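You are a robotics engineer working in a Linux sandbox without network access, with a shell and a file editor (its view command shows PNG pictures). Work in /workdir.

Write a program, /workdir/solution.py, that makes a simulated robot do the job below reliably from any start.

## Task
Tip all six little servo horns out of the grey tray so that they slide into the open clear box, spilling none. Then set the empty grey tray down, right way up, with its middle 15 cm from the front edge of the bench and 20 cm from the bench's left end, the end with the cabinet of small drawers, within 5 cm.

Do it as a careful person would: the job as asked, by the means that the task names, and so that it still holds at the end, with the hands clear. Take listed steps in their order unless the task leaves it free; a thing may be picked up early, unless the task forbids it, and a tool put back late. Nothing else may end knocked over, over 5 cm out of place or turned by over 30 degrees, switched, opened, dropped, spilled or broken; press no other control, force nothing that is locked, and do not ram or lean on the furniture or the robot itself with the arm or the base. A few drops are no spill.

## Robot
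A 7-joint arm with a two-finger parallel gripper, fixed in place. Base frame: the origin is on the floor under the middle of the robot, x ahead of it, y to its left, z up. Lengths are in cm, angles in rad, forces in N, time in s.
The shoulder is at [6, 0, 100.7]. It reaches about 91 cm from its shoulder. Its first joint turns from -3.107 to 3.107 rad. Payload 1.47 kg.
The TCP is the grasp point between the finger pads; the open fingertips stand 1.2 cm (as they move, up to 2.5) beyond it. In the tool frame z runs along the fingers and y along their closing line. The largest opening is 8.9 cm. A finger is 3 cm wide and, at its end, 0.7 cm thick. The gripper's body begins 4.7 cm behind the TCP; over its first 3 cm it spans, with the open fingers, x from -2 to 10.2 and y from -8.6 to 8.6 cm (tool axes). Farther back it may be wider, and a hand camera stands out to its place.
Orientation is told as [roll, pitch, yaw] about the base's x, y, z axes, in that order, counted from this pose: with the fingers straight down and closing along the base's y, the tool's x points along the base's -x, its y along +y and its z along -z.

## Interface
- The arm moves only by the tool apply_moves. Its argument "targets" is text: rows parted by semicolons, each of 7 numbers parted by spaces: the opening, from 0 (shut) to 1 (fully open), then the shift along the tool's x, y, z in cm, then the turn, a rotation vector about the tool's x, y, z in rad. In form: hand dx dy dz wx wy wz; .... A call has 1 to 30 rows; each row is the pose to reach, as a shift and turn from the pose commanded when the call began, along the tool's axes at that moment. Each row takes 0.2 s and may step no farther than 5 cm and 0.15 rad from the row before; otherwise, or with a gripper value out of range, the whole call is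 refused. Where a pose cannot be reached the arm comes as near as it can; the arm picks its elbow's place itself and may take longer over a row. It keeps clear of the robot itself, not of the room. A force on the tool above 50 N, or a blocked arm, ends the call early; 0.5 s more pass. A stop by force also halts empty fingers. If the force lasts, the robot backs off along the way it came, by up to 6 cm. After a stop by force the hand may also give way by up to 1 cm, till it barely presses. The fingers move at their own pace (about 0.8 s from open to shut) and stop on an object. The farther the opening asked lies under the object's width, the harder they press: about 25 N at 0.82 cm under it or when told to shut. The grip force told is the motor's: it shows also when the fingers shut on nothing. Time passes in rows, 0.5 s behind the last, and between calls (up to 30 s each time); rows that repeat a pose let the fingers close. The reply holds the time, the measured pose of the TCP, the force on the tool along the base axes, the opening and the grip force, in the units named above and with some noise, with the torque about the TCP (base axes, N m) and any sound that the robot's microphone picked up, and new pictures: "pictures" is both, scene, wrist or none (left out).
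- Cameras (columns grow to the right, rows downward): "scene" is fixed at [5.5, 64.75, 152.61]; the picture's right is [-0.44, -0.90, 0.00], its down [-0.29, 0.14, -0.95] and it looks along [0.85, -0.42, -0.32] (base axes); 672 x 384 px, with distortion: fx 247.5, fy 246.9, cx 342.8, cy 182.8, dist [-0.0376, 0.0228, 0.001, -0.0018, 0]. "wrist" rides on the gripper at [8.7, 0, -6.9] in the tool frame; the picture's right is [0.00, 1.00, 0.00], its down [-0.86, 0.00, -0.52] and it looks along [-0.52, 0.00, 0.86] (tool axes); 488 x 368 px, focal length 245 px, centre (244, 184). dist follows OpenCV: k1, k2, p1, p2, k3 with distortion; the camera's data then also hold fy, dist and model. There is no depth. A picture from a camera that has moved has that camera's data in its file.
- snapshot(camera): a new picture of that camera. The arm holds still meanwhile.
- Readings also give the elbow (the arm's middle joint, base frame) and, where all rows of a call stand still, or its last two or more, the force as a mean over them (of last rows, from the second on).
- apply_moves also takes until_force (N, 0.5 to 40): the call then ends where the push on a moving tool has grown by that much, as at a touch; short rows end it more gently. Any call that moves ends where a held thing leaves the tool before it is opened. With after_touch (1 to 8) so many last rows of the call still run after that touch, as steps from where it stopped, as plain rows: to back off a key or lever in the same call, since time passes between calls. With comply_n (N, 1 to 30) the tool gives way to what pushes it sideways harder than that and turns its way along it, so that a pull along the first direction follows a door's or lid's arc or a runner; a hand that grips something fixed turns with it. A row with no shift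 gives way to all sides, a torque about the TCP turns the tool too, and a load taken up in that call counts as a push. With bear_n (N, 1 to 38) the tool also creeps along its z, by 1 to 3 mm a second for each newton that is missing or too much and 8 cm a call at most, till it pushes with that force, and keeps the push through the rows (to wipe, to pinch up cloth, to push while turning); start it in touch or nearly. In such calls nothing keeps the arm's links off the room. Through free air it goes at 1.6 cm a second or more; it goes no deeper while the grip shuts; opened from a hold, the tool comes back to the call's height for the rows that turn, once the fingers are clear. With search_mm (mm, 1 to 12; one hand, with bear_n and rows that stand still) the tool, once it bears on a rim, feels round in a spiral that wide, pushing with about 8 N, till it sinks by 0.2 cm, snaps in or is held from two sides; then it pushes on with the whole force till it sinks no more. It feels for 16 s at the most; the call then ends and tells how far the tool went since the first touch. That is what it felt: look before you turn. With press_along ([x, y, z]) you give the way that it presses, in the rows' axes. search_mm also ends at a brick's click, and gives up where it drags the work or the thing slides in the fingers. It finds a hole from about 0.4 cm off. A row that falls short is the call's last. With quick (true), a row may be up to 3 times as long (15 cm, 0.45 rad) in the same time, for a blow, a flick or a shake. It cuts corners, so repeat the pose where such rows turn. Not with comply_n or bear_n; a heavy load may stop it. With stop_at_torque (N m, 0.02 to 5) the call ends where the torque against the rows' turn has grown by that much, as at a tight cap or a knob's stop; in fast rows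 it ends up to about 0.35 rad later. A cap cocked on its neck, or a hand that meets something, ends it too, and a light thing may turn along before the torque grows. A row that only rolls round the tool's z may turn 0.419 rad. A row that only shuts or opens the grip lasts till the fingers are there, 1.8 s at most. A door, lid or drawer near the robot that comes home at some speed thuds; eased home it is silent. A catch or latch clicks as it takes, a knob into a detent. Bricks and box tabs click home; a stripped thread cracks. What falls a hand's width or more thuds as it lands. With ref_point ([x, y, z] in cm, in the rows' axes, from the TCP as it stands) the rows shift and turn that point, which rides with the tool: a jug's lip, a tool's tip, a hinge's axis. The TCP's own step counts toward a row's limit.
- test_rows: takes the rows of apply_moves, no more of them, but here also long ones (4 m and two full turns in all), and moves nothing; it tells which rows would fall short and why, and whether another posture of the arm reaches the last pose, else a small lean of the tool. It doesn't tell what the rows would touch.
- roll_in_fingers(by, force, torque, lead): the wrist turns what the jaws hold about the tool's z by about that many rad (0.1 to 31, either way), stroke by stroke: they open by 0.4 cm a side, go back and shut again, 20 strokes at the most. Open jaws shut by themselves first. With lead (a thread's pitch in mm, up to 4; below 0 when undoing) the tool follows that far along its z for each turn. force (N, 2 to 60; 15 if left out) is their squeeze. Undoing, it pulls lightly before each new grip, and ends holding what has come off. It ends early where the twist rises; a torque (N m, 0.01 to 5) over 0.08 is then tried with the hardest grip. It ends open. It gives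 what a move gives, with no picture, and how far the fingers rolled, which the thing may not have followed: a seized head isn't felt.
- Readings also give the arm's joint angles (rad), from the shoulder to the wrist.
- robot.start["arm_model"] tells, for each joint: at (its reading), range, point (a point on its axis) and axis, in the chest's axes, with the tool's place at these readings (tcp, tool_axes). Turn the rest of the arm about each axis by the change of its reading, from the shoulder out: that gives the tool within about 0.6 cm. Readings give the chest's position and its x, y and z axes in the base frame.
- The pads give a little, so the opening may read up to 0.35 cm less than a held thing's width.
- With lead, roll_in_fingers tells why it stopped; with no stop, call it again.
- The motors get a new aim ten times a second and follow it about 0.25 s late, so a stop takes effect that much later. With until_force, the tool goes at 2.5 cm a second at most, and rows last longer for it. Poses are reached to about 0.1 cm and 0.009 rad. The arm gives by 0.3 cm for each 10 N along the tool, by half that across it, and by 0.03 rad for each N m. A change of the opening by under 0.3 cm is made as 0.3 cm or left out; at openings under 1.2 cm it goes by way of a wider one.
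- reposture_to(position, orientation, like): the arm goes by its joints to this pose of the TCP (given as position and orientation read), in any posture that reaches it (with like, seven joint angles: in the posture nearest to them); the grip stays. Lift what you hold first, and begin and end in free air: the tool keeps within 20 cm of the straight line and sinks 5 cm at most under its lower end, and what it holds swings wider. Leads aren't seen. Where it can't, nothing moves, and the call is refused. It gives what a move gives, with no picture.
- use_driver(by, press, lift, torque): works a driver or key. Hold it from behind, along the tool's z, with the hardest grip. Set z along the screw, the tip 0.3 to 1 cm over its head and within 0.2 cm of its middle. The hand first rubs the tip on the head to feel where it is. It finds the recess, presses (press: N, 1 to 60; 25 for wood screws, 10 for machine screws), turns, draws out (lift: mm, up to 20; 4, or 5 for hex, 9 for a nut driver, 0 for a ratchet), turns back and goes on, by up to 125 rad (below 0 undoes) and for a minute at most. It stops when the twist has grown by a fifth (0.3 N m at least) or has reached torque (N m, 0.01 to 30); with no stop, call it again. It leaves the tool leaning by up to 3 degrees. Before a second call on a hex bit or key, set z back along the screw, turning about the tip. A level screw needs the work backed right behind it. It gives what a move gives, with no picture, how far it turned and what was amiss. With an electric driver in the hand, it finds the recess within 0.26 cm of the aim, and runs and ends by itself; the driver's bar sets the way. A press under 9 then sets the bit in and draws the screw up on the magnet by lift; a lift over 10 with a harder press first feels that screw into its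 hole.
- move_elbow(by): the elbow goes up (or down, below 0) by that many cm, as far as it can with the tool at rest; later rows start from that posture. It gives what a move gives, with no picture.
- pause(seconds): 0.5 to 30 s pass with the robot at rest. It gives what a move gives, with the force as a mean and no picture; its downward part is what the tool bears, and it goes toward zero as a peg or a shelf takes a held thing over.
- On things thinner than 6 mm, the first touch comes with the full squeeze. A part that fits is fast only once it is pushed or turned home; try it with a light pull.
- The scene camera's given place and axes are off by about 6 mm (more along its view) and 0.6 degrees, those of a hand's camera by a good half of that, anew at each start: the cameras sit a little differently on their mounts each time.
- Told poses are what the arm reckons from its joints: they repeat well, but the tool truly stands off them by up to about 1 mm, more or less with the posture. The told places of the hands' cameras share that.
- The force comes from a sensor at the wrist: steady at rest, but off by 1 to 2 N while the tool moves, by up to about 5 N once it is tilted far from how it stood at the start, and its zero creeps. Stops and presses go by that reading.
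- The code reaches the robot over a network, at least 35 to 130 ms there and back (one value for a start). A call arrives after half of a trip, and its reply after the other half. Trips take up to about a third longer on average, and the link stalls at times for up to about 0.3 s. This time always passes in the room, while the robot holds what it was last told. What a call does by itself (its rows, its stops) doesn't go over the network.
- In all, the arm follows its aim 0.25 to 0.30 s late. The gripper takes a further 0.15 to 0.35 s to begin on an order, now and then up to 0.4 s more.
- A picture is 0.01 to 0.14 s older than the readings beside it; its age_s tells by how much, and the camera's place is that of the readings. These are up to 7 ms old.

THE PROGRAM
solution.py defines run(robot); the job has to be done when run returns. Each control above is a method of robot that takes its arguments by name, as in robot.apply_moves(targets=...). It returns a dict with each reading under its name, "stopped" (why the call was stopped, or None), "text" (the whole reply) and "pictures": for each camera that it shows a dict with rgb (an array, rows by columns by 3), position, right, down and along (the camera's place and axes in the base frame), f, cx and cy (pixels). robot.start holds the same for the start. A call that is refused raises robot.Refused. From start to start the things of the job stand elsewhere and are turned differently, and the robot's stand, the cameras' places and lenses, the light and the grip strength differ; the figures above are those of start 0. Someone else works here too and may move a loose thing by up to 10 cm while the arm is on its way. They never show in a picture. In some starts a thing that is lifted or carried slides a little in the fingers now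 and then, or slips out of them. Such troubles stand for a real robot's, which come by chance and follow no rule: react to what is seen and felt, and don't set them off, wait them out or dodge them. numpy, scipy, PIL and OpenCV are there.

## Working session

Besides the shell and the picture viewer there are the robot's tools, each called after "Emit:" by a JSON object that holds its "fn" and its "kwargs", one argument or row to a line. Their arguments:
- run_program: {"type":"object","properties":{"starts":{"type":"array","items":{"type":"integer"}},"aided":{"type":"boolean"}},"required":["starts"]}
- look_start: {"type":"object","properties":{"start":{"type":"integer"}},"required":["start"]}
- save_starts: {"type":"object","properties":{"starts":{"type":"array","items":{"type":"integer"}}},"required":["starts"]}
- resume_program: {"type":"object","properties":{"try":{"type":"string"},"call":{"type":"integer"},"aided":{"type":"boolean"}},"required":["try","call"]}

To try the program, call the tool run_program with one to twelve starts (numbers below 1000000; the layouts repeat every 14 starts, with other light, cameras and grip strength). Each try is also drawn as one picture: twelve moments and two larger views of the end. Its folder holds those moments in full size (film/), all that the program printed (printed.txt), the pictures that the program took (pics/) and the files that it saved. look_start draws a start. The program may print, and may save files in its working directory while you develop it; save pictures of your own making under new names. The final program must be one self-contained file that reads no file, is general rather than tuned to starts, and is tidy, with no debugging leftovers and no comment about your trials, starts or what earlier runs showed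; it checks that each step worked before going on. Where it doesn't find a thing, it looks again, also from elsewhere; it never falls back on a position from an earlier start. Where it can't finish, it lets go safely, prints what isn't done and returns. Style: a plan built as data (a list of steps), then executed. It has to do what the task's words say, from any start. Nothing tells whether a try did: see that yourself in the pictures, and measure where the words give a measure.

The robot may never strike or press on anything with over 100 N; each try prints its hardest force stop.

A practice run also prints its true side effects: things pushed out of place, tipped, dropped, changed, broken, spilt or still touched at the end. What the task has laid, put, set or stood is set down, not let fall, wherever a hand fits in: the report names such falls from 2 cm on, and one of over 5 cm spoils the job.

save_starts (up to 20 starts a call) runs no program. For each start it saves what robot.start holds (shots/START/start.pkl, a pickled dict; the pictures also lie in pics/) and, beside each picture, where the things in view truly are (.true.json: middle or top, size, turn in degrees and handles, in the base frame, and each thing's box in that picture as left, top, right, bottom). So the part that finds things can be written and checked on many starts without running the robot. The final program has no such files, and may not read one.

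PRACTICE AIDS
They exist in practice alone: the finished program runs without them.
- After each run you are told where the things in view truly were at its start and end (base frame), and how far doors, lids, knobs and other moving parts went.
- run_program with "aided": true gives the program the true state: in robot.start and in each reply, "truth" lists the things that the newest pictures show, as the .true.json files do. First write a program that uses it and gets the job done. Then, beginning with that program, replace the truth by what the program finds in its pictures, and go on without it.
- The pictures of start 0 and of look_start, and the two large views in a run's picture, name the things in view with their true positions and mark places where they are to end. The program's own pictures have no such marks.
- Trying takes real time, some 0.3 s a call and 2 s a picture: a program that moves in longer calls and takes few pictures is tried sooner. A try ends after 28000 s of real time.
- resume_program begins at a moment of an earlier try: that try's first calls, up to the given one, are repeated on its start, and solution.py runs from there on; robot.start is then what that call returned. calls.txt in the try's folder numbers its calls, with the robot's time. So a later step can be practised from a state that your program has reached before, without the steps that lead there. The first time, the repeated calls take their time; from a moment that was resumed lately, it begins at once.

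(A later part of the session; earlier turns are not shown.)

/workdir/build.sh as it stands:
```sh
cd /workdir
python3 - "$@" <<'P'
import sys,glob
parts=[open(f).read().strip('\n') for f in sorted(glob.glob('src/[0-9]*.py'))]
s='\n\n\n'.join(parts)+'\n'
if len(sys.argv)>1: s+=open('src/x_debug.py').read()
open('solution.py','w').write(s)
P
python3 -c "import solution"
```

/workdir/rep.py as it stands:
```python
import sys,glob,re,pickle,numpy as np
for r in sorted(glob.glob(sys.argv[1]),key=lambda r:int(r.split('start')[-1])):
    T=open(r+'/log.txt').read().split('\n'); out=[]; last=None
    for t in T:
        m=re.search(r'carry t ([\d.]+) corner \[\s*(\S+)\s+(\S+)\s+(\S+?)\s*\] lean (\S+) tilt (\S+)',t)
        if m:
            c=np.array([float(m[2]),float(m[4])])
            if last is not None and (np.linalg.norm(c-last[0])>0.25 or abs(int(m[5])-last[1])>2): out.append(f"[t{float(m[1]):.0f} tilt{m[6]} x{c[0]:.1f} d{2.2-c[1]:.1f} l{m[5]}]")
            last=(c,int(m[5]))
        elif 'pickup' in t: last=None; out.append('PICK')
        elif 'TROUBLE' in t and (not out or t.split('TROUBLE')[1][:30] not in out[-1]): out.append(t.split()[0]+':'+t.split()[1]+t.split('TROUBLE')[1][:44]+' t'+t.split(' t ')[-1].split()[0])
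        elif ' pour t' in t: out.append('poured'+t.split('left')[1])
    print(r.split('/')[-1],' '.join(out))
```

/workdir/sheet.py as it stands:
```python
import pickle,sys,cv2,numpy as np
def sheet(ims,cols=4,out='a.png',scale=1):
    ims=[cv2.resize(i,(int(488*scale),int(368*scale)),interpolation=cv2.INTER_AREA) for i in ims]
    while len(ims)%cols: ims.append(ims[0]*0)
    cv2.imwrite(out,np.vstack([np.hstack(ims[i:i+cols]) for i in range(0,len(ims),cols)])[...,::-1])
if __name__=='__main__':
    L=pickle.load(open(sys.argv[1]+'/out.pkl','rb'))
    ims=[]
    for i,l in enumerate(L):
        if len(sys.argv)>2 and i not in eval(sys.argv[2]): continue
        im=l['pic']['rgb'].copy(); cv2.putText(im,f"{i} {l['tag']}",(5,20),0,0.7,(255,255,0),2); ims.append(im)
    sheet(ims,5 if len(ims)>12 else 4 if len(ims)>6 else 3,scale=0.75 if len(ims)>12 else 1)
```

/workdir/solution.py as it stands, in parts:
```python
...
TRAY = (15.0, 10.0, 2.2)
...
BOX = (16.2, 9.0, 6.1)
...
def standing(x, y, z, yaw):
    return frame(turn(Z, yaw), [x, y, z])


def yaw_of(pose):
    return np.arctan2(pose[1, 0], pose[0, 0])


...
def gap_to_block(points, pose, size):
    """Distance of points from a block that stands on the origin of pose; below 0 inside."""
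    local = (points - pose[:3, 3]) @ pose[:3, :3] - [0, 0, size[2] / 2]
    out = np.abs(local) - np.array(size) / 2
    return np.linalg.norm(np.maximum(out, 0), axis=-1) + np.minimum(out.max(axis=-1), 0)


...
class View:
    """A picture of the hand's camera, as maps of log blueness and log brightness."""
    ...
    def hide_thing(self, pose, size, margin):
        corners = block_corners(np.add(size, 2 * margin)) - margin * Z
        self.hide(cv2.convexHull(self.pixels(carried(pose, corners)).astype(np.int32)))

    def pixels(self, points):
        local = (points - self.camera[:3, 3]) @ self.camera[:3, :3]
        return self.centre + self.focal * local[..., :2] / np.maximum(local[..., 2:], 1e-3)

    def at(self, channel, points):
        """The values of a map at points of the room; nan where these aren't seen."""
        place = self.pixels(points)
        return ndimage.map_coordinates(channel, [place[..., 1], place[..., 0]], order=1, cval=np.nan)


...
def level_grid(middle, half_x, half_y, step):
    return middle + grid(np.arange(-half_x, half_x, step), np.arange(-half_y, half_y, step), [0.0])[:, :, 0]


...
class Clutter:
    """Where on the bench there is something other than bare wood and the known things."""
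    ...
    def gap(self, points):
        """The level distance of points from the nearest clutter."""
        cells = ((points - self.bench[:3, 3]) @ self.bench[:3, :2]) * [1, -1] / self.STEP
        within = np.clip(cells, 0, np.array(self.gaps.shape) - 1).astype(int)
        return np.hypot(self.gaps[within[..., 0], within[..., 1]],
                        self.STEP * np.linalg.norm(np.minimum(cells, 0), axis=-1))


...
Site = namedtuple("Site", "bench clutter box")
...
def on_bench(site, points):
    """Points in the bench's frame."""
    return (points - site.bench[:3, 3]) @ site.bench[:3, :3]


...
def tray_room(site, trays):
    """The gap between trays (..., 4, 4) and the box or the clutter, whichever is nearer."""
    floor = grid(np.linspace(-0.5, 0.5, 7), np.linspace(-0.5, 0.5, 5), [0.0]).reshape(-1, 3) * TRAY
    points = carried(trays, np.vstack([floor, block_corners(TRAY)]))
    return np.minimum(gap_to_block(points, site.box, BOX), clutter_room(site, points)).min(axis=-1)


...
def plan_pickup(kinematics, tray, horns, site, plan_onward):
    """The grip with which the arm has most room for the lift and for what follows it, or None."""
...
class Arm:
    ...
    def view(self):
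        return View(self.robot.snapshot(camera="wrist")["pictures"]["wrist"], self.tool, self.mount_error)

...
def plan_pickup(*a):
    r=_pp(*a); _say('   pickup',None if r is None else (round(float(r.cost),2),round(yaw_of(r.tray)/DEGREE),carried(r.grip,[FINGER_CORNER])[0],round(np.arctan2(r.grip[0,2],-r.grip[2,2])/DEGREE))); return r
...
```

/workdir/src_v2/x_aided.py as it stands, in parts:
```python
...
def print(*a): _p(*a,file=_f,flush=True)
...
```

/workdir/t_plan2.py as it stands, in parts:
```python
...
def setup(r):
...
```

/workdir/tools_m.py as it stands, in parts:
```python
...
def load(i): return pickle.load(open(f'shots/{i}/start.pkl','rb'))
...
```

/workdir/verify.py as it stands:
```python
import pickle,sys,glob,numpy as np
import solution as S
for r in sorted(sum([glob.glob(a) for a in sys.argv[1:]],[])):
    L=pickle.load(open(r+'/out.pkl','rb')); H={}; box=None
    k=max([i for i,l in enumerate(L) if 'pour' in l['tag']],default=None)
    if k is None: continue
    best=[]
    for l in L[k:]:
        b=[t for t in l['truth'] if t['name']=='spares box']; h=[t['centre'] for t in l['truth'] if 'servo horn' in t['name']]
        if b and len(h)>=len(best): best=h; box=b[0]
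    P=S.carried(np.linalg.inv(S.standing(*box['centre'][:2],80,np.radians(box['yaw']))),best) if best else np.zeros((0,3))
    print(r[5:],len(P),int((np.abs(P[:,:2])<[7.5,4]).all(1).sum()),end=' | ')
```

```bash
cd /workdir; cat > t_stress3.py <<'E'
import sys,numpy as np,zlib
import solution as S
from t_plan2 import setup,R
from multiprocessing import Pool
np.set_printoptions(precision=1,suppress=True,linewidth=190)
S._say=lambda *a:None
def one(r):
    K,tray0,site=setup(r); out=[]; n=0; rng=np.random.default_rng(zlib.crc32(r.encode()))
    while n<int(sys.argv[1]):
        a=rng.uniform(-2,2); p=np.r_[rng.uniform(11,17),rng.uniform(-42,-18),0]+rng.uniform(6,10)*np.r_[np.cos(a),np.sin(a),0]
        tray=site.bench@S.standing(*p,rng.uniform(-3.2,3.2))
        if S.tray_room(site,tray)<=0.0: continue
        n+=1
        S.LEANS=np.radians([45,35,55])
        if S.plan_pickup(K,tray,np.zeros((0,3)),site,S.plan_to_goal) is None:
            f=S.plan_pickup(K,tray,np.zeros((0,3)),site,S.plan_to_free_place)
            res=[]
            for l in (65,25,10):
                S.LEANS=np.radians([l]); res.append(S.plan_pickup(K,tray,np.zeros((0,3)),site,S.plan_to_goal) is not None)
            out.append(f"   tray {tray[:2,3]} on bench {p[:2]} {np.degrees(S.yaw_of(tray)):.0f} room {S.tray_room(site,tray):.1f} edge {site.bench[0,3]:.0f} free {f is not None} leans {res}")
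    return '\n'.join([f"{r[5:]} {n}"]+out)
if __name__=='__main__':
  with Pool(2) as p: print('\n'.join(p.map(one,R)))
E
time OMP_NUM_THREADS=1 timeout 570 python3 t_stress3.py 15
```

```text
008_start14 15
008_start15 15
008_start16 15
008_start17 15
008_start18 15
008_start19 15
008_start20 15
008_start21 15
008_start22 15
007_start9 15
007_start10 15
007_start11 15
008_start12 15
008_start13 15
real	1m45.206s
user	3m5.766s
sys	0m6.742s
```

```bash
cd /workdir; for f in $(grep -l "not seen in the fingers" runs/0{06,07,08,09,10}*/log.txt); do echo $f; grep -m1 -B2 "not seen in the fingers" $f | cut -c1-130; done; python3 rep.py 'runs/008_*'; python3 rep.py 'runs/009_*'
```

```text
008_start7 PICK poured 3
008_start12 PICK poured 0
008_start13 PICK poured 0
008_start14 PICK poured 0 20:set_down stopped in row 13: the held thing left the  t78.5 PICK 26:pick_up the tray is no longer where it was t 98.5 t t98.5 PICK
008_start15 PICK poured 0
008_start16 PICK poured 0
008_start17 PICK poured 63
008_start18 PICK poured 0 23:set_down the tray did not touch the bench t 82.0 tcp t82.0 24:set_down stopped in row 4: the held thing left the t t88.4 28:set_down the tray's place is out of reach with this  t99.0
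008_start19 PICK poured 0
008_start20 PICK poured 0
008_start21 PICK poured 0
008_start22 PICK poured 0 20:set_down stopped in row 17: the held thing left the  t72.1 PICK
009_start4 PICK [t62 tilt119 x-0.3 d2.1 l42] poured 0 21:carry stopped in row 4: the held thing left the t t72.3 PICK 27:pick_up the tray is no longer where it was t 90.7 t t90.7 PICK
009_start11 PICK [t46 tilt11 x-0.7 d1.2 l46] poured 0 21:carry stopped in row 7: the held thing left the t t70.7 PICK [t106 tilt1 x0.1 d1.3 l44]
009_start14 PICK [t52 tilt30 x-0.8 d1.6 l35] poured 0 [t73 tilt19 x-1.3 d1.0 l33] 21:carry the tray has slid in the fingers t 72.7 tcp t72.7 PICK [t127 tilt0 x0.0 d1.3 l44]
009_start18 PICK 12:carry the tray has slid in the fingers t 44.6 tcp t44.6 PICK [t108 tilt120 x-0.3 d1.9 l42] [t113 tilt49 x-0.8 d1.8 l41] poured 0
009_start22 PICK [t40 tilt1 x0.4 d1.2 l35] 14:check_box the box does not show where it was t 45.1 t t45.1 [t49 tilt2 x0.3 d0.7 l32] PICK [t106 tilt121 x-0.3 d1.7 l34] [t111 tilt48 x-1.1 d1.6 l31] poured 0 33:carry stopped in row 8: the held thing left the t t117.5 PICK
009_start23 PICK poured 0
009_start24 PICK poured 0
009_start25 PICK poured 0 [t71 tilt21 x-0.9 d1.4 l45] [t74 tilt2 x-0.9 d1.0 l46]
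009_start26 PICK poured 0
009_start27 PICK poured 0
009_start28 PICK [t48 tilt10 x-0.6 d1.3 l35] poured 0 [t70 tilt20 x-0.8 d0.9 l35] 21:carry the tray has slid in the fingers t 70.3 tcp t70.3 PICK
009_start29 PICK poured 0
```

```bash
cd /workdir; cat > t_spill.py <<'E'
import sys,glob,pickle,numpy as np,cv2
import solution as S
from scipy import ndimage
from sheet import sheet
np.set_printoptions(precision=1,suppress=True,linewidth=190)
def specks(view,wood,box,lo=0.6,hi=5):
    step=0.15
    points=S.level_grid(box[:3,3],22,22,step)
    blue,light=view.at(view.blue,points)-wood,view.at(view.light,points)
    odd=~(np.abs(blue)<0.1)
    parts,count=ndimage.label(odd)
    out=[]
    base=np.median(light[~odd])
    for i,a in enumerate(np.bincount(parts.ravel())[1:]*step**2):
        if lo<a<hi:
            m=parts==i+1; out.append(np.r_[points[m].mean(0),a,np.mean(blue[m])*10,(np.median(light[m])-base)*10])
    return np.array(out).reshape(-1,6)
ims=[]
for r in sorted(sum([glob.glob(a) for a in sys.argv[1:]],[])):
    L=pickle.load(open(r+'/out.pkl','rb'))
    box=L[-1]['box']; wood=L[-1]['wood']
    near=[l for l in L if 'find_near' in l['tag'] and 'calibr' not in l['tag']]
    def isbox(l):
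        v=S.View(l['pic'],l['tool'],l['mount']); return np.linalg.norm(v.camera[:3,3]-box[:3,3])>30.5 and np.linalg.norm(v.pixels(box[:3,3])-[244,112])<25
    B=[l for l in near if isbox(l)]
    if len(B)<2: print(r,'no views',len(B)); continue
    vs=[S.View(l['pic'],l['tool'],l['mount']) for l in (B[0],B[-1])]
    a,b=[specks(v,wood,box,*lim) for v,lim in zip(vs,((0.2,12),(0.6,5)))]
    new=[p for p in b if not len(a) or np.linalg.norm(a[:,:2]-p[:2],axis=1).min()>1.5]
    print(r[5:],len(a),len(b),'NEW' if new else '',*new)
    if new:
        im=B[-1]['pic']['rgb'].copy()
        for p in new: cv2.circle(im,tuple(int(x) for x in vs[1].pixels(p[:3])),12,(255,0,0),1)
        ims+=[B[0]['pic']['rgb'],im]
if ims: sheet(ims[:12],4)
E
python3 t_spill.py 'runs/008_*' 'runs/009_*' 'runs/010_*'
```

```text
008_start12 0 0 
008_start13 1 1 
008_start14 1 1 
008_start15 0 0 
008_start16 0 0 
008_start17 3 2 NEW [47.   1.6 79.9  0.8  1.   2.1]
008_start18 2 2 NEW [ 79.8 -31.6  80.1   1.8  -2.8  -2.6]
008_start19 0 0 
008_start20 0 0 
008_start21 1 0 
008_start22 0 0 
008_start7 0 0 
009_start11 1 0 
009_start14 1 1 
009_start18 2 2 NEW [ 79.8 -31.7  80.    1.8  -2.9  -2.7]
009_start22 0 0 
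009_start23 0 0 
009_start24 2 0 
009_start25 0 1 NEW [ 55.7 -18.1  80.1   1.2   1.    1.5]
009_start26 0 0 
009_start27 0 0 
009_start28 0 0 
009_start29 0 0 
009_start4 1 1 
010_start30 1 2 NEW [71.6  6.5 79.9  0.7  1.8 -6.4]
010_start31 0 0 
010_start32 2 2 
010_start33 0 0 
010_start34 1 0 
010_start35 0 0 
```

View /workdir/a.png

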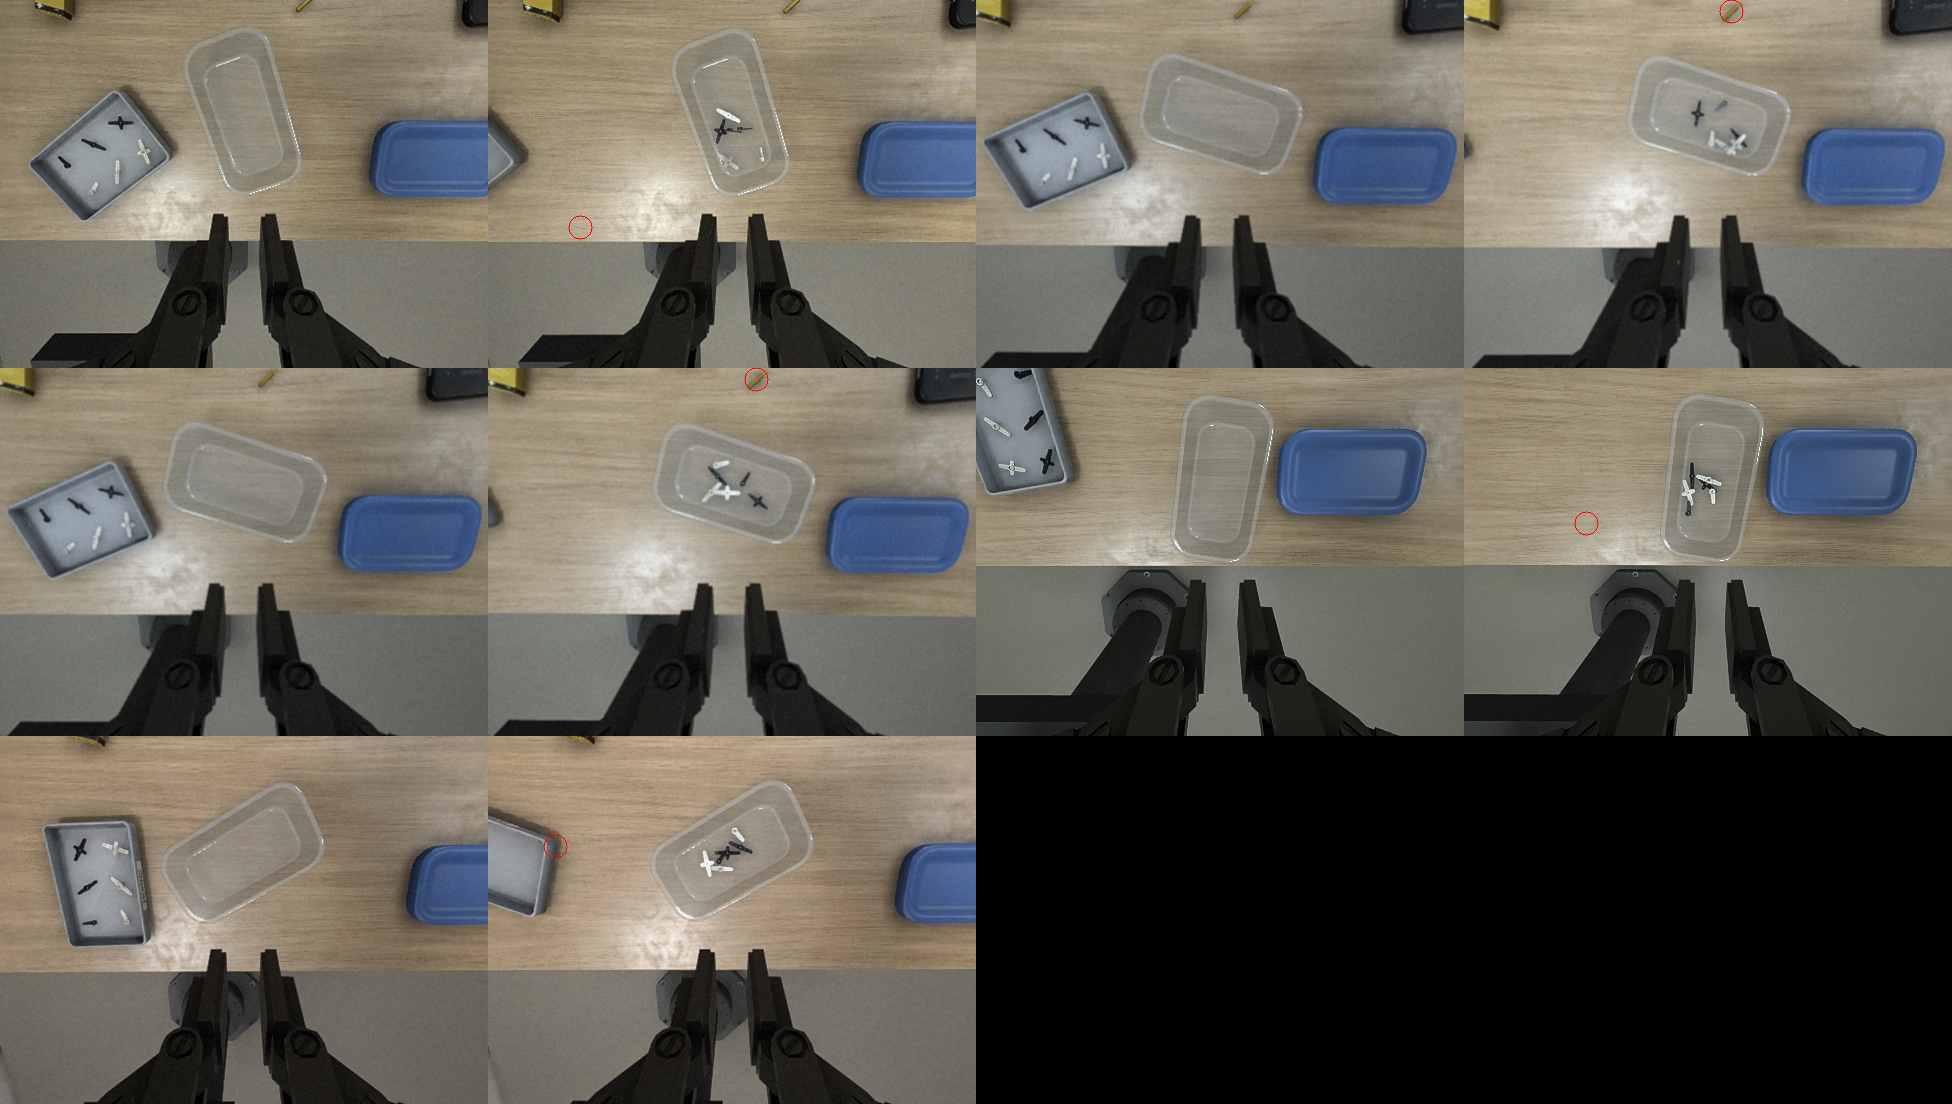

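```bash
cd /workdir; bash build.sh dbg; cat >> solution.py <<'E'

LIP_BACK=5.5
E
python3 -c "import solution"
```

```text
(no output)
```

Emit:
{"fn": "run_program", "kwargs": {
  "starts": [36,37,38],
  "aided": true
}}

```text
start 36: the program ran to its end; ended at 134 s after 97 calls; force stops 0; side effects: none; picture: runs/011_start36/film.png
truly, at the start (base frame, cm): horn tray middle [71.4, -1.3, 81.1], turned -5.0 degrees; spares box middle [58.6, -21.9, 83.0], turned -90.0 degrees; workbench front strip top [67.5, -55.0, 80.0], turned -90.0 degrees
truly, at the end (base frame, cm): horn tray middle [70.5, 15.1, 81.1], turned -49.0 degrees; spares box middle [58.6, -21.9, 83.0], turned -90.0 degrees; cross servo horn middle [60.6, -22.8, 80.6], turned -82.0 degrees; workbench front strip top [67.5, -55.0, 80.0], turned -90.0 degrees; battery pack middle [89.4, 8.9, 80.7], turned -81.0 degrees; battery pack middle [85.8, 0.8, 80.7], turned -104.0 degrees; battery pack middle [88.5, -5.0, 82.9], turned -80.0 degrees; parts scale middle [94.0, 22.5, 80.9], turned -90.0 degrees; battery charger middle [102.0, 1.0, 82.5], turned -90.0 degrees
truly, parts that move: parts scale tare button slides from 0 (shut) to 2 (open) mm: -0 at the start, -0 to -0 on the way, -0 at the end; pulse knob turns from 0 (shut) to 270 (open) degrees: 67.5 at the start, 67.5 to 67.5 on the way, 67.5 at the end; store button slides from 0 (shut) to 2 (open) mm: -0 at the start, -0 to -0 on the way, -0 at the end; centre button slides from 0 (shut) to 2 (open) mm: -0 at the start, -0 to -0 on the way, -0 at the end; sweep button slides from 0 (shut) to 2 (open) mm: -0 at the start, -0 to -0 on the way, -0 at the end; tester power switch turns from 0 (shut)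 to 24 (open) degrees: -0 at the start, -0 to -0 on the way, -0 at the end; charge button slides from 0 (shut) to 2 (open) mm: -0 at the start, -0 to -0 on the way, -0 at the end
Could not tip the horns into the box: the box does not show where it was.
Done: the tray stands empty in its place, and horns lie in the box.

start 37: the program ran to its end; ended at 97 s after 64 calls; force stops 0; side effects: none; picture: runs/011_start37/film.png
truly, at the start (base frame, cm): horn tray middle [65.4, 10.3, 81.1], turned 6.0 degrees; spares box middle [63.9, -12.3, 83.0], turned -81.0 degrees; double servo horn middle [65.6, 8.1, 80.6], turned 51.0 degrees; cross servo horn middle [70.2, 8.6, 80.6], turned 76.0 degrees; single servo horn middle [60.5, 12.6, 80.6], turned 101.0 degrees; double servo horn middle [65.2, 12.5, 80.6], turned 126.0 degrees; cross servo horn middle [69.7, 13.0, 80.6], turned 151.0 degrees; workbench front strip top [62.5, -50.0, 80.0], turned -90.0 degrees
truly, at the end (base frame, cm): horn tray middle [65.4, 19.6, 81.1], turned 20.0 degrees; spares box middle [63.9, -12.3, 83.0], turned -81.0 degrees; workbench front strip top [62.5, -50.0, 80.0], turned -90.0 degrees; battery pack middle [84.4, 13.9, 80.7], turned -81.0 degrees; parts scale middle [89.0, 27.5, 80.9], turned -90.0 degrees; battery charger middle [97.0, 6.0, 82.5], turned -90.0 degrees
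truly, parts that move: parts scale tare button slides from 0 (shut) to 2 (open) mm: -0 at the start, -0 to -0 on the way, -0 at the end; store button slides from 0 (shut) to 2 (open) mm: -0 at the start, -0 to -0 on the way, -0 at the end; charge button slides from 0 (shut) to 2 (open) mm: -0 at the start, -0 to -0 on the way, -0 at the end; sweep button slides from 0 (shut) to 2 (open) mm: -0 at the start, -0 to -0 on the way, -0 at the end; pulse knob turns from 0 (shut) to 270 (open) degrees: 67.5 at the start, 67.5 to 67.5 on the way, 67.5 at the end; tester power switch turns from 0 (shut) to 24 (open) degrees: -0 at the start, -0 to -0 on the way, -0 at the end; centre button slides from 0 (shut) to 2 (open) mm: -0 at the start, -0 to -0 on the way, -0 at the end
Done: the tray stands empty in its place, and horns lie in the box.

start 38: the program ran to its end; ended at 97 s after 64 calls; force stops 0; side effects: none; picture: runs/011_start38/film.png
truly, at the start (base frame, cm): horn tray middle [66.6, 4.0, 81.1], turned -108.0 degrees; spares box middle [67.0, -14.7, 83.0], turned 85.0 degrees; double servo horn middle [68.7, 3.3, 80.6], turned 12.0 degrees; cross servo horn middle [67.3, -1.1, 80.6], turned 37.0 degrees
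truly, at the end (base frame, cm): horn tray middle [65.7, 18.9, 81.1], turned 121.0 degrees; spares box middle [67.0, -14.7, 83.0], turned 85.0 degrees; workbench front strip top [62.5, -50.0, 80.0], turned -90.0 degrees; parts scale tare button middle [80.4, 22.0, 81.9], slid to -0.0 (shut 0.0, open 0.2); battery pack middle [80.8, 5.8, 80.7], turned -104.0 degrees; battery pack middle [84.4, 14.0, 80.7], turned -81.0 degrees; battery pack middle [83.5, 0.0, 82.9], turned -80.0 degrees; parts scale middle [89.0, 27.5, 80.9], turned -90.0 degrees; charge button middle [93.4, 8.9, 82.8], slid to -0.0 (shut 0.0, open 0.2); store button middle [93.4, 5.7, 82.8], slid to -0.0 (shut 0.0, open 0.2); battery charger middle [97.0, 6.0, 82.5], turned -90.0 degrees
truly, parts that move: parts scale tare button slides from 0 (shut) to 2 (open) mm: -0 at the start, -0 to -0 on the way, -0 at the end; store button slides from 0 (shut) to 2 (open) mm: -0 at the start, -0 to -0 on the way, -0 at the end; charge button slides from 0 (shut) to 2 (open) mm: -0 at the start, -0 to -0 on the way, -0 at the end; tester power switch turns from 0 (shut) to 24 (open) degrees: -0 at the start, -0 to -0 on the way, -0 at the end; pulse knob turns from 0 (shut) to 270 (open) degrees: 67.5 at the start, 67.5 to 67.5 on the way, 67.5 at the end; centre button slides from 0 (shut) to 2 (open) mm: -0 at the start, -0 to -0 on the way, -0 at the end; sweep button slides from 0 (shut) to 2 (open) mm: -0 at the start, -0 to -0 on the way, -0 at the end
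Done: the tray stands empty in its place, and horns lie in the box.
```

```bash
cd /workdir; python3 verify.py 'runs/011_*'; bash build.sh dbg; cat >> solution.py <<'E'

LIP_BACK=-5.5
E
python3 -c "import solution"
```

```text
011_start36 6 6 | 011_start37 6 5 | 011_start38 4 3 | 
```

Emit:
{"fn": "run_program", "kwargs": {
  "starts": [37,39],
  "aided": true
}}

```text
start 37: the program ran to its end; ended at 93 s after 63 calls; force stops 0; side effects: horn on the floor; picture: runs/012_start37/film.png
truly, at the start (base frame, cm): horn tray middle [65.4, 10.3, 81.1], turned 6.0 degrees; spares box middle [63.9, -12.3, 83.0], turned -81.0 degrees; double servo horn middle [65.6, 8.1, 80.6], turned 51.0 degrees; cross servo horn middle [70.2, 8.6, 80.6], turned 76.0 degrees; single servo horn middle [60.5, 12.6, 80.6], turned 101.0 degrees; double servo horn middle [65.2, 12.5, 80.6], turned 126.0 degrees; cross servo horn middle [69.7, 13.0, 80.6], turned 151.0 degrees; workbench front strip top [62.5, -50.0, 80.0], turned -90.0 degrees
truly, at the end (base frame, cm): horn tray middle [65.3, 19.8, 81.1], turned -61.0 degrees; spares box middle [63.9, -12.3, 83.0], turned -81.0 degrees; single servo horn middle [59.0, -6.5, 80.2], turned -101.0 degrees; workbench front strip top [62.5, -50.0, 80.0], turned -90.0 degrees; battery pack middle [84.4, 13.9, 80.7], turned -81.0 degrees; parts scale middle [89.0, 27.5, 80.9], turned -90.0 degrees; battery charger middle [97.0, 6.0, 82.5], turned -90.0 degrees
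truly, parts that move: parts scale tare button slides from 0 (shut) to 2 (open) mm: -0 at the start, -0 to -0 on the way, -0 at the end; centre button slides from 0 (shut) to 2 (open) mm: -0 at the start, -0 to -0 on the way, -0 at the end; sweep button slides from 0 (shut) to 2 (open) mm: -0 at the start, -0 to -0 on the way, -0 at the end; pulse knob turns from 0 (shut) to 270 (open) degrees: 67.5 at the start, 67.5 to 67.5 on the way, 67.5 at the end; tester power switch turns from 0 (shut) to 24 (open) degrees: -0 at the start, -0 to -0 on the way, -0 at the end; charge button slides from 0 (shut) to 2 (open) mm: -0 at the start, -0 to -0 on the way, -0 at the end; store button slides from 0 (shut) to 2 (open) mm: -0 at the start, -0 to -0 on the way, -0 at the end
Not done: no horns are seen in the box.

start 39: the program ran to its end; ended at 141 s after 97 calls; force stops 0; side effects: none; picture: runs/012_start39/film.png
truly, at the start (base frame, cm): horn tray middle [67.6, -10.6, 81.1], turned -171.0 degrees; spares box middle [60.6, -34.4, 83.0], turned -9.0 degrees; cross servo horn middle [62.7, -9.2, 80.6], turned -101.0 degrees; workbench front strip top [62.5, -60.0, 80.0], turned -90.0 degrees
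truly, at the end (base frame, cm): horn tray middle [65.5, 9.2, 81.1], turned -129.0 degrees; spares box middle [60.6, -34.4, 83.0], turned -9.0 degrees; cross servo horn middle [55.1, -24.6, 80.2], turned 133.0 degrees; workbench front strip top [62.5, -60.0, 80.0], turned -90.0 degrees; battery pack middle [80.8, -4.2, 80.7], turned -104.0 degrees; battery pack middle [84.4, 3.9, 80.7], turned -81.0 degrees; battery pack middle [83.5, -10.0, 82.9], turned -80.0 degrees; parts scale middle [89.0, 17.5, 80.9], turned -90.0 degrees; battery charger middle [97.0, -4.0, 82.5], turned -90.0 degrees; servo holder middle [83.5, -24.0, 80.8], turned -90.0 degrees
truly, parts that move: parts scale tare button slides from 0 (shut) to 2 (open) mm: -0 at the start, -0 to -0 on the way, -0 at the end; sweep button slides from 0 (shut) to 2 (open) mm: -0 at the start, -0 to -0 on the way, -0 at the end; pulse knob turns from 0 (shut) to 270 (open) degrees: 67.5 at the start, 67.5 to 67.5 on the way, 67.5 at the end
Could not tip the horns into the box: the box does not show where it was.
Not done: no horns are seen in the box.
```

```bash
cd /workdir; cat > t_spill.py <<'E'
import sys,glob,pickle,numpy as np,cv2
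import solution as S
from solution import *
from scipy import ndimage
from sheet import sheet
np.set_printoptions(precision=1,suppress=True,linewidth=190)
def stray(view,wood,site,tray):
    view.hide_thing(tray,TRAY,1.5)
    points=level_grid(site.box[:3,3],20,20,0.1)
    light,blue=(view.at(c,points) for c in (view.light,view.blue))
    behind=on_bench(site,points)[...,0]
    free=np.isfinite(light)&(behind>0.7)&(site.clutter.gap(points)>3)
    # seen through the box?
    eye=view.camera[:3,3]; inbox=gap_to_block(points+0.6*Z,site.box,(BOX[0]-1,BOX[1]-1,BOX[2]))<0.3
    free&=~inbox
    above=light-cv2.medianBlur(np.clip(np.nan_to_num(light)*80+128,0,255).astype(np.uint8),25)/80.+128/80.
    spots=free&((above<-0.5)|((above>0.15)&(blue>wood+0.1)))
    spots=ndimage.binary_opening(spots,np.ones((3,3)))
    parts,_=ndimage.label(spots); n=np.bincount(parts.ravel())
    return points[(parts>0)&(n>=25)[parts]],sorted(n[1:])[::-1][:6]
ims=[]
for r in sorted(sum([glob.glob(a) for a in sys.argv[1:]],[])):
    L=pickle.load(open(r+'/out.pkl','rb'))
    box=L[-1]['box']; wood=L[-1]['wood']; bench=L[-1]['bench']
    near=[l for l in L if 'find_near' in l['tag'] and 'calibr' not in l['tag']]
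    def isbox(l):
        v=S.View(l['pic'],l['tool'],l['mount']); return np.linalg.norm(v.camera[:3,3]-box[:3,3])>30.5 and np.linalg.norm(v.pixels(box[:3,3])-[244,112])<25
    B=[l for l in near if isbox(l)]
    def tr(l):
        t=[t for t in l['truth'] if t['name']=='horn tray'][0]; return S.standing(*t['centre'][:2],bench[2,3],np.radians(t['yaw']))
    cl=S.Clutter([S.View(x['pic'],x['tool']) for x in L[:2]],wood,bench,[(tr(L[2]),S.TRAY),(box,S.BOX)])
    site=S.Site(bench,cl,box)
    v=S.View(B[-1]['pic'],B[-1]['tool'],B[-1]['mount'])
    P,n=stray(v,wood,site,tr(L[-1]))
    print(r[5:],len(P),[int(x) for x in n],end=' | ')
    if len(P) or r[5:8] in('011','012'):
        im=B[-1]['pic']['rgb'].copy()
        for p in v.pixels(P)[::6]: cv2.circle(im,tuple(int(x) for x in p),0,(255,0,0),1)
        cv2.putText(im,r[5:],(5,20),0,0.6,(255,255,0),2)
        ims+=[im]
if ims: sheet(ims[:12],4)
E
bash build.sh dbg; python3 t_spill.py 'runs/012_*' 'runs/011_*' 'runs/008_*' 'runs/009_*' 'runs/010_*'
```

```text
008_start12 247 [153, 63, 31, 24, 23, 21] | 008_start13 268 [268, 18, 17, 12, 12, 9] | 008_start14 131 [74, 57, 22, 19, 9, 9] | 008_start15 413 [374, 39, 18, 14] | 008_start16 56 [30, 26, 22, 9] | 008_start17 397 [304, 40, 28, 25, 19, 9] | 008_start18 225 [145, 54, 26, 18] | 008_start19 386 [218, 62, 42, 33, 31, 18] | 008_start20 110 [84, 26, 23, 21, 16] | 008_start21 43 [43] | 008_start22 135 [105, 30, 21, 15, 9, 9] | 008_start7 48 [48] | 009_start11 91 [57, 34, 9, 9] | 009_start14 175 [106, 69, 22, 9, 9] | 009_start18 259 [129, 68, 62, 9] | 009_start22 149 [80, 39, 30, 18] | 009_start23 225 [225, 24, 21, 15, 15, 15] | 009_start24 184 [79, 65, 40, 21, 18, 15] | 009_start25 81 [51, 30, 18, 9, 9] | 009_start26 230 [154, 76, 24, 21, 21, 21] | 009_start27 280 [254, 26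, 24, 21, 18, 15] | 009_start28 137 [107, 30, 14, 9, 9] | 009_start29 392 [392, 18, 15] | 009_start4 263 [140, 58, 37, 28] | 010_start30 32 [32, 21, 18, 14] | 010_start31 532 [267, 185, 51, 29, 16, 16] | 010_start32 144 [58, 50, 36] | 010_start33 305 [225, 43, 37, 12, 9] | 010_start34 63 [63, 21] | 010_start35 74 [49, 25] | 011_start36 89 [45, 44, 15, 9] | 011_start37 501 [252, 79, 45, 41, 29, 29] | 011_start38 351 [164, 105, 49, 33, 12, 12] | 012_start37 888 [251, 165, 120, 119, 63, 59] | 012_start39 619 [142, 120, 105, 100, 70, 51] | 
```

View /workdir/a.png

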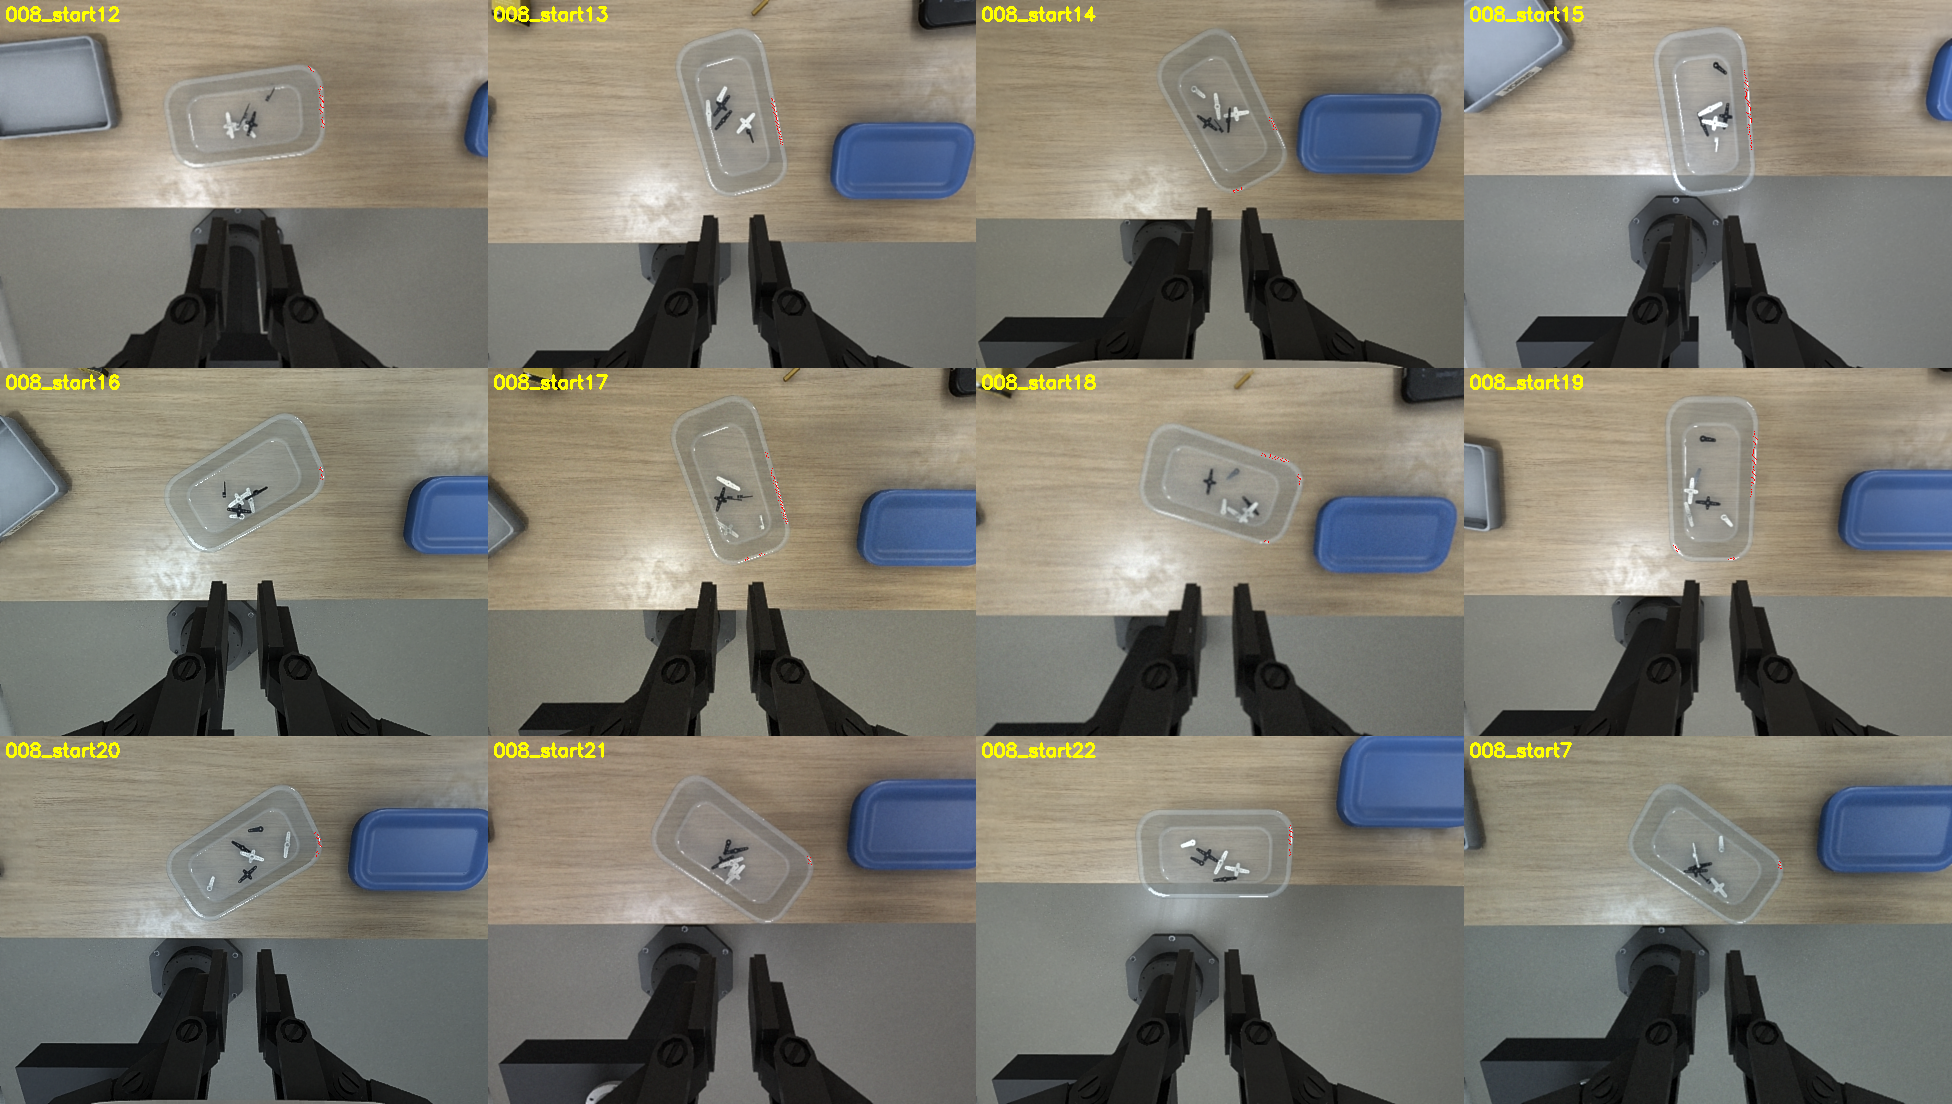

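```bash
cd /workdir; python3 - <<'P'
s=open('t_spill.py').read()
s=s.replace("    view.hide_thing(tray,TRAY,1.5)\n","    view.hide_thing(tray,TRAY,1.5); view.hide_thing(site.box,BOX,0.1)\n").replace("    free&=~inbox\n","")
open('t_spill.py','w').write(s)
P
python3 t_spill.py 'runs/012_*' 'runs/011_*' 'runs/008_*' 'runs/009_*' 'runs/010_*'
```

```text
008_start12 0 [] | 008_start13 59 [59] | 008_start14 0 [] | 008_start15 0 [] | 008_start16 0 [18] | 008_start17 65 [65] | 008_start18 0 [] | 008_start19 280 [280] | 008_start20 0 [] | 008_start21 0 [] | 008_start22 0 [] | 008_start7 0 [] | 009_start11 129 [129] | 009_start14 0 [] | 009_start18 0 [] | 009_start22 0 [] | 009_start23 0 [] | 009_start24 0 [] | 009_start25 74 [74] | 009_start26 0 [] | 009_start27 62 [62] | 009_start28 0 [] | 009_start29 0 [] | 009_start4 0 [] | 010_start30 0 [] | 010_start31 65 [65] | 010_start32 0 [] | 010_start33 273 [273] | 010_start34 0 [] | 010_start35 0 [] | 011_start36 0 [] | 011_start37 29 [29] | 011_start38 53 [53] | 012_start37 346 [164, 119, 63, 9] | 012_start39 510 [141, 114, 105, 99, 51, 22] | 
```

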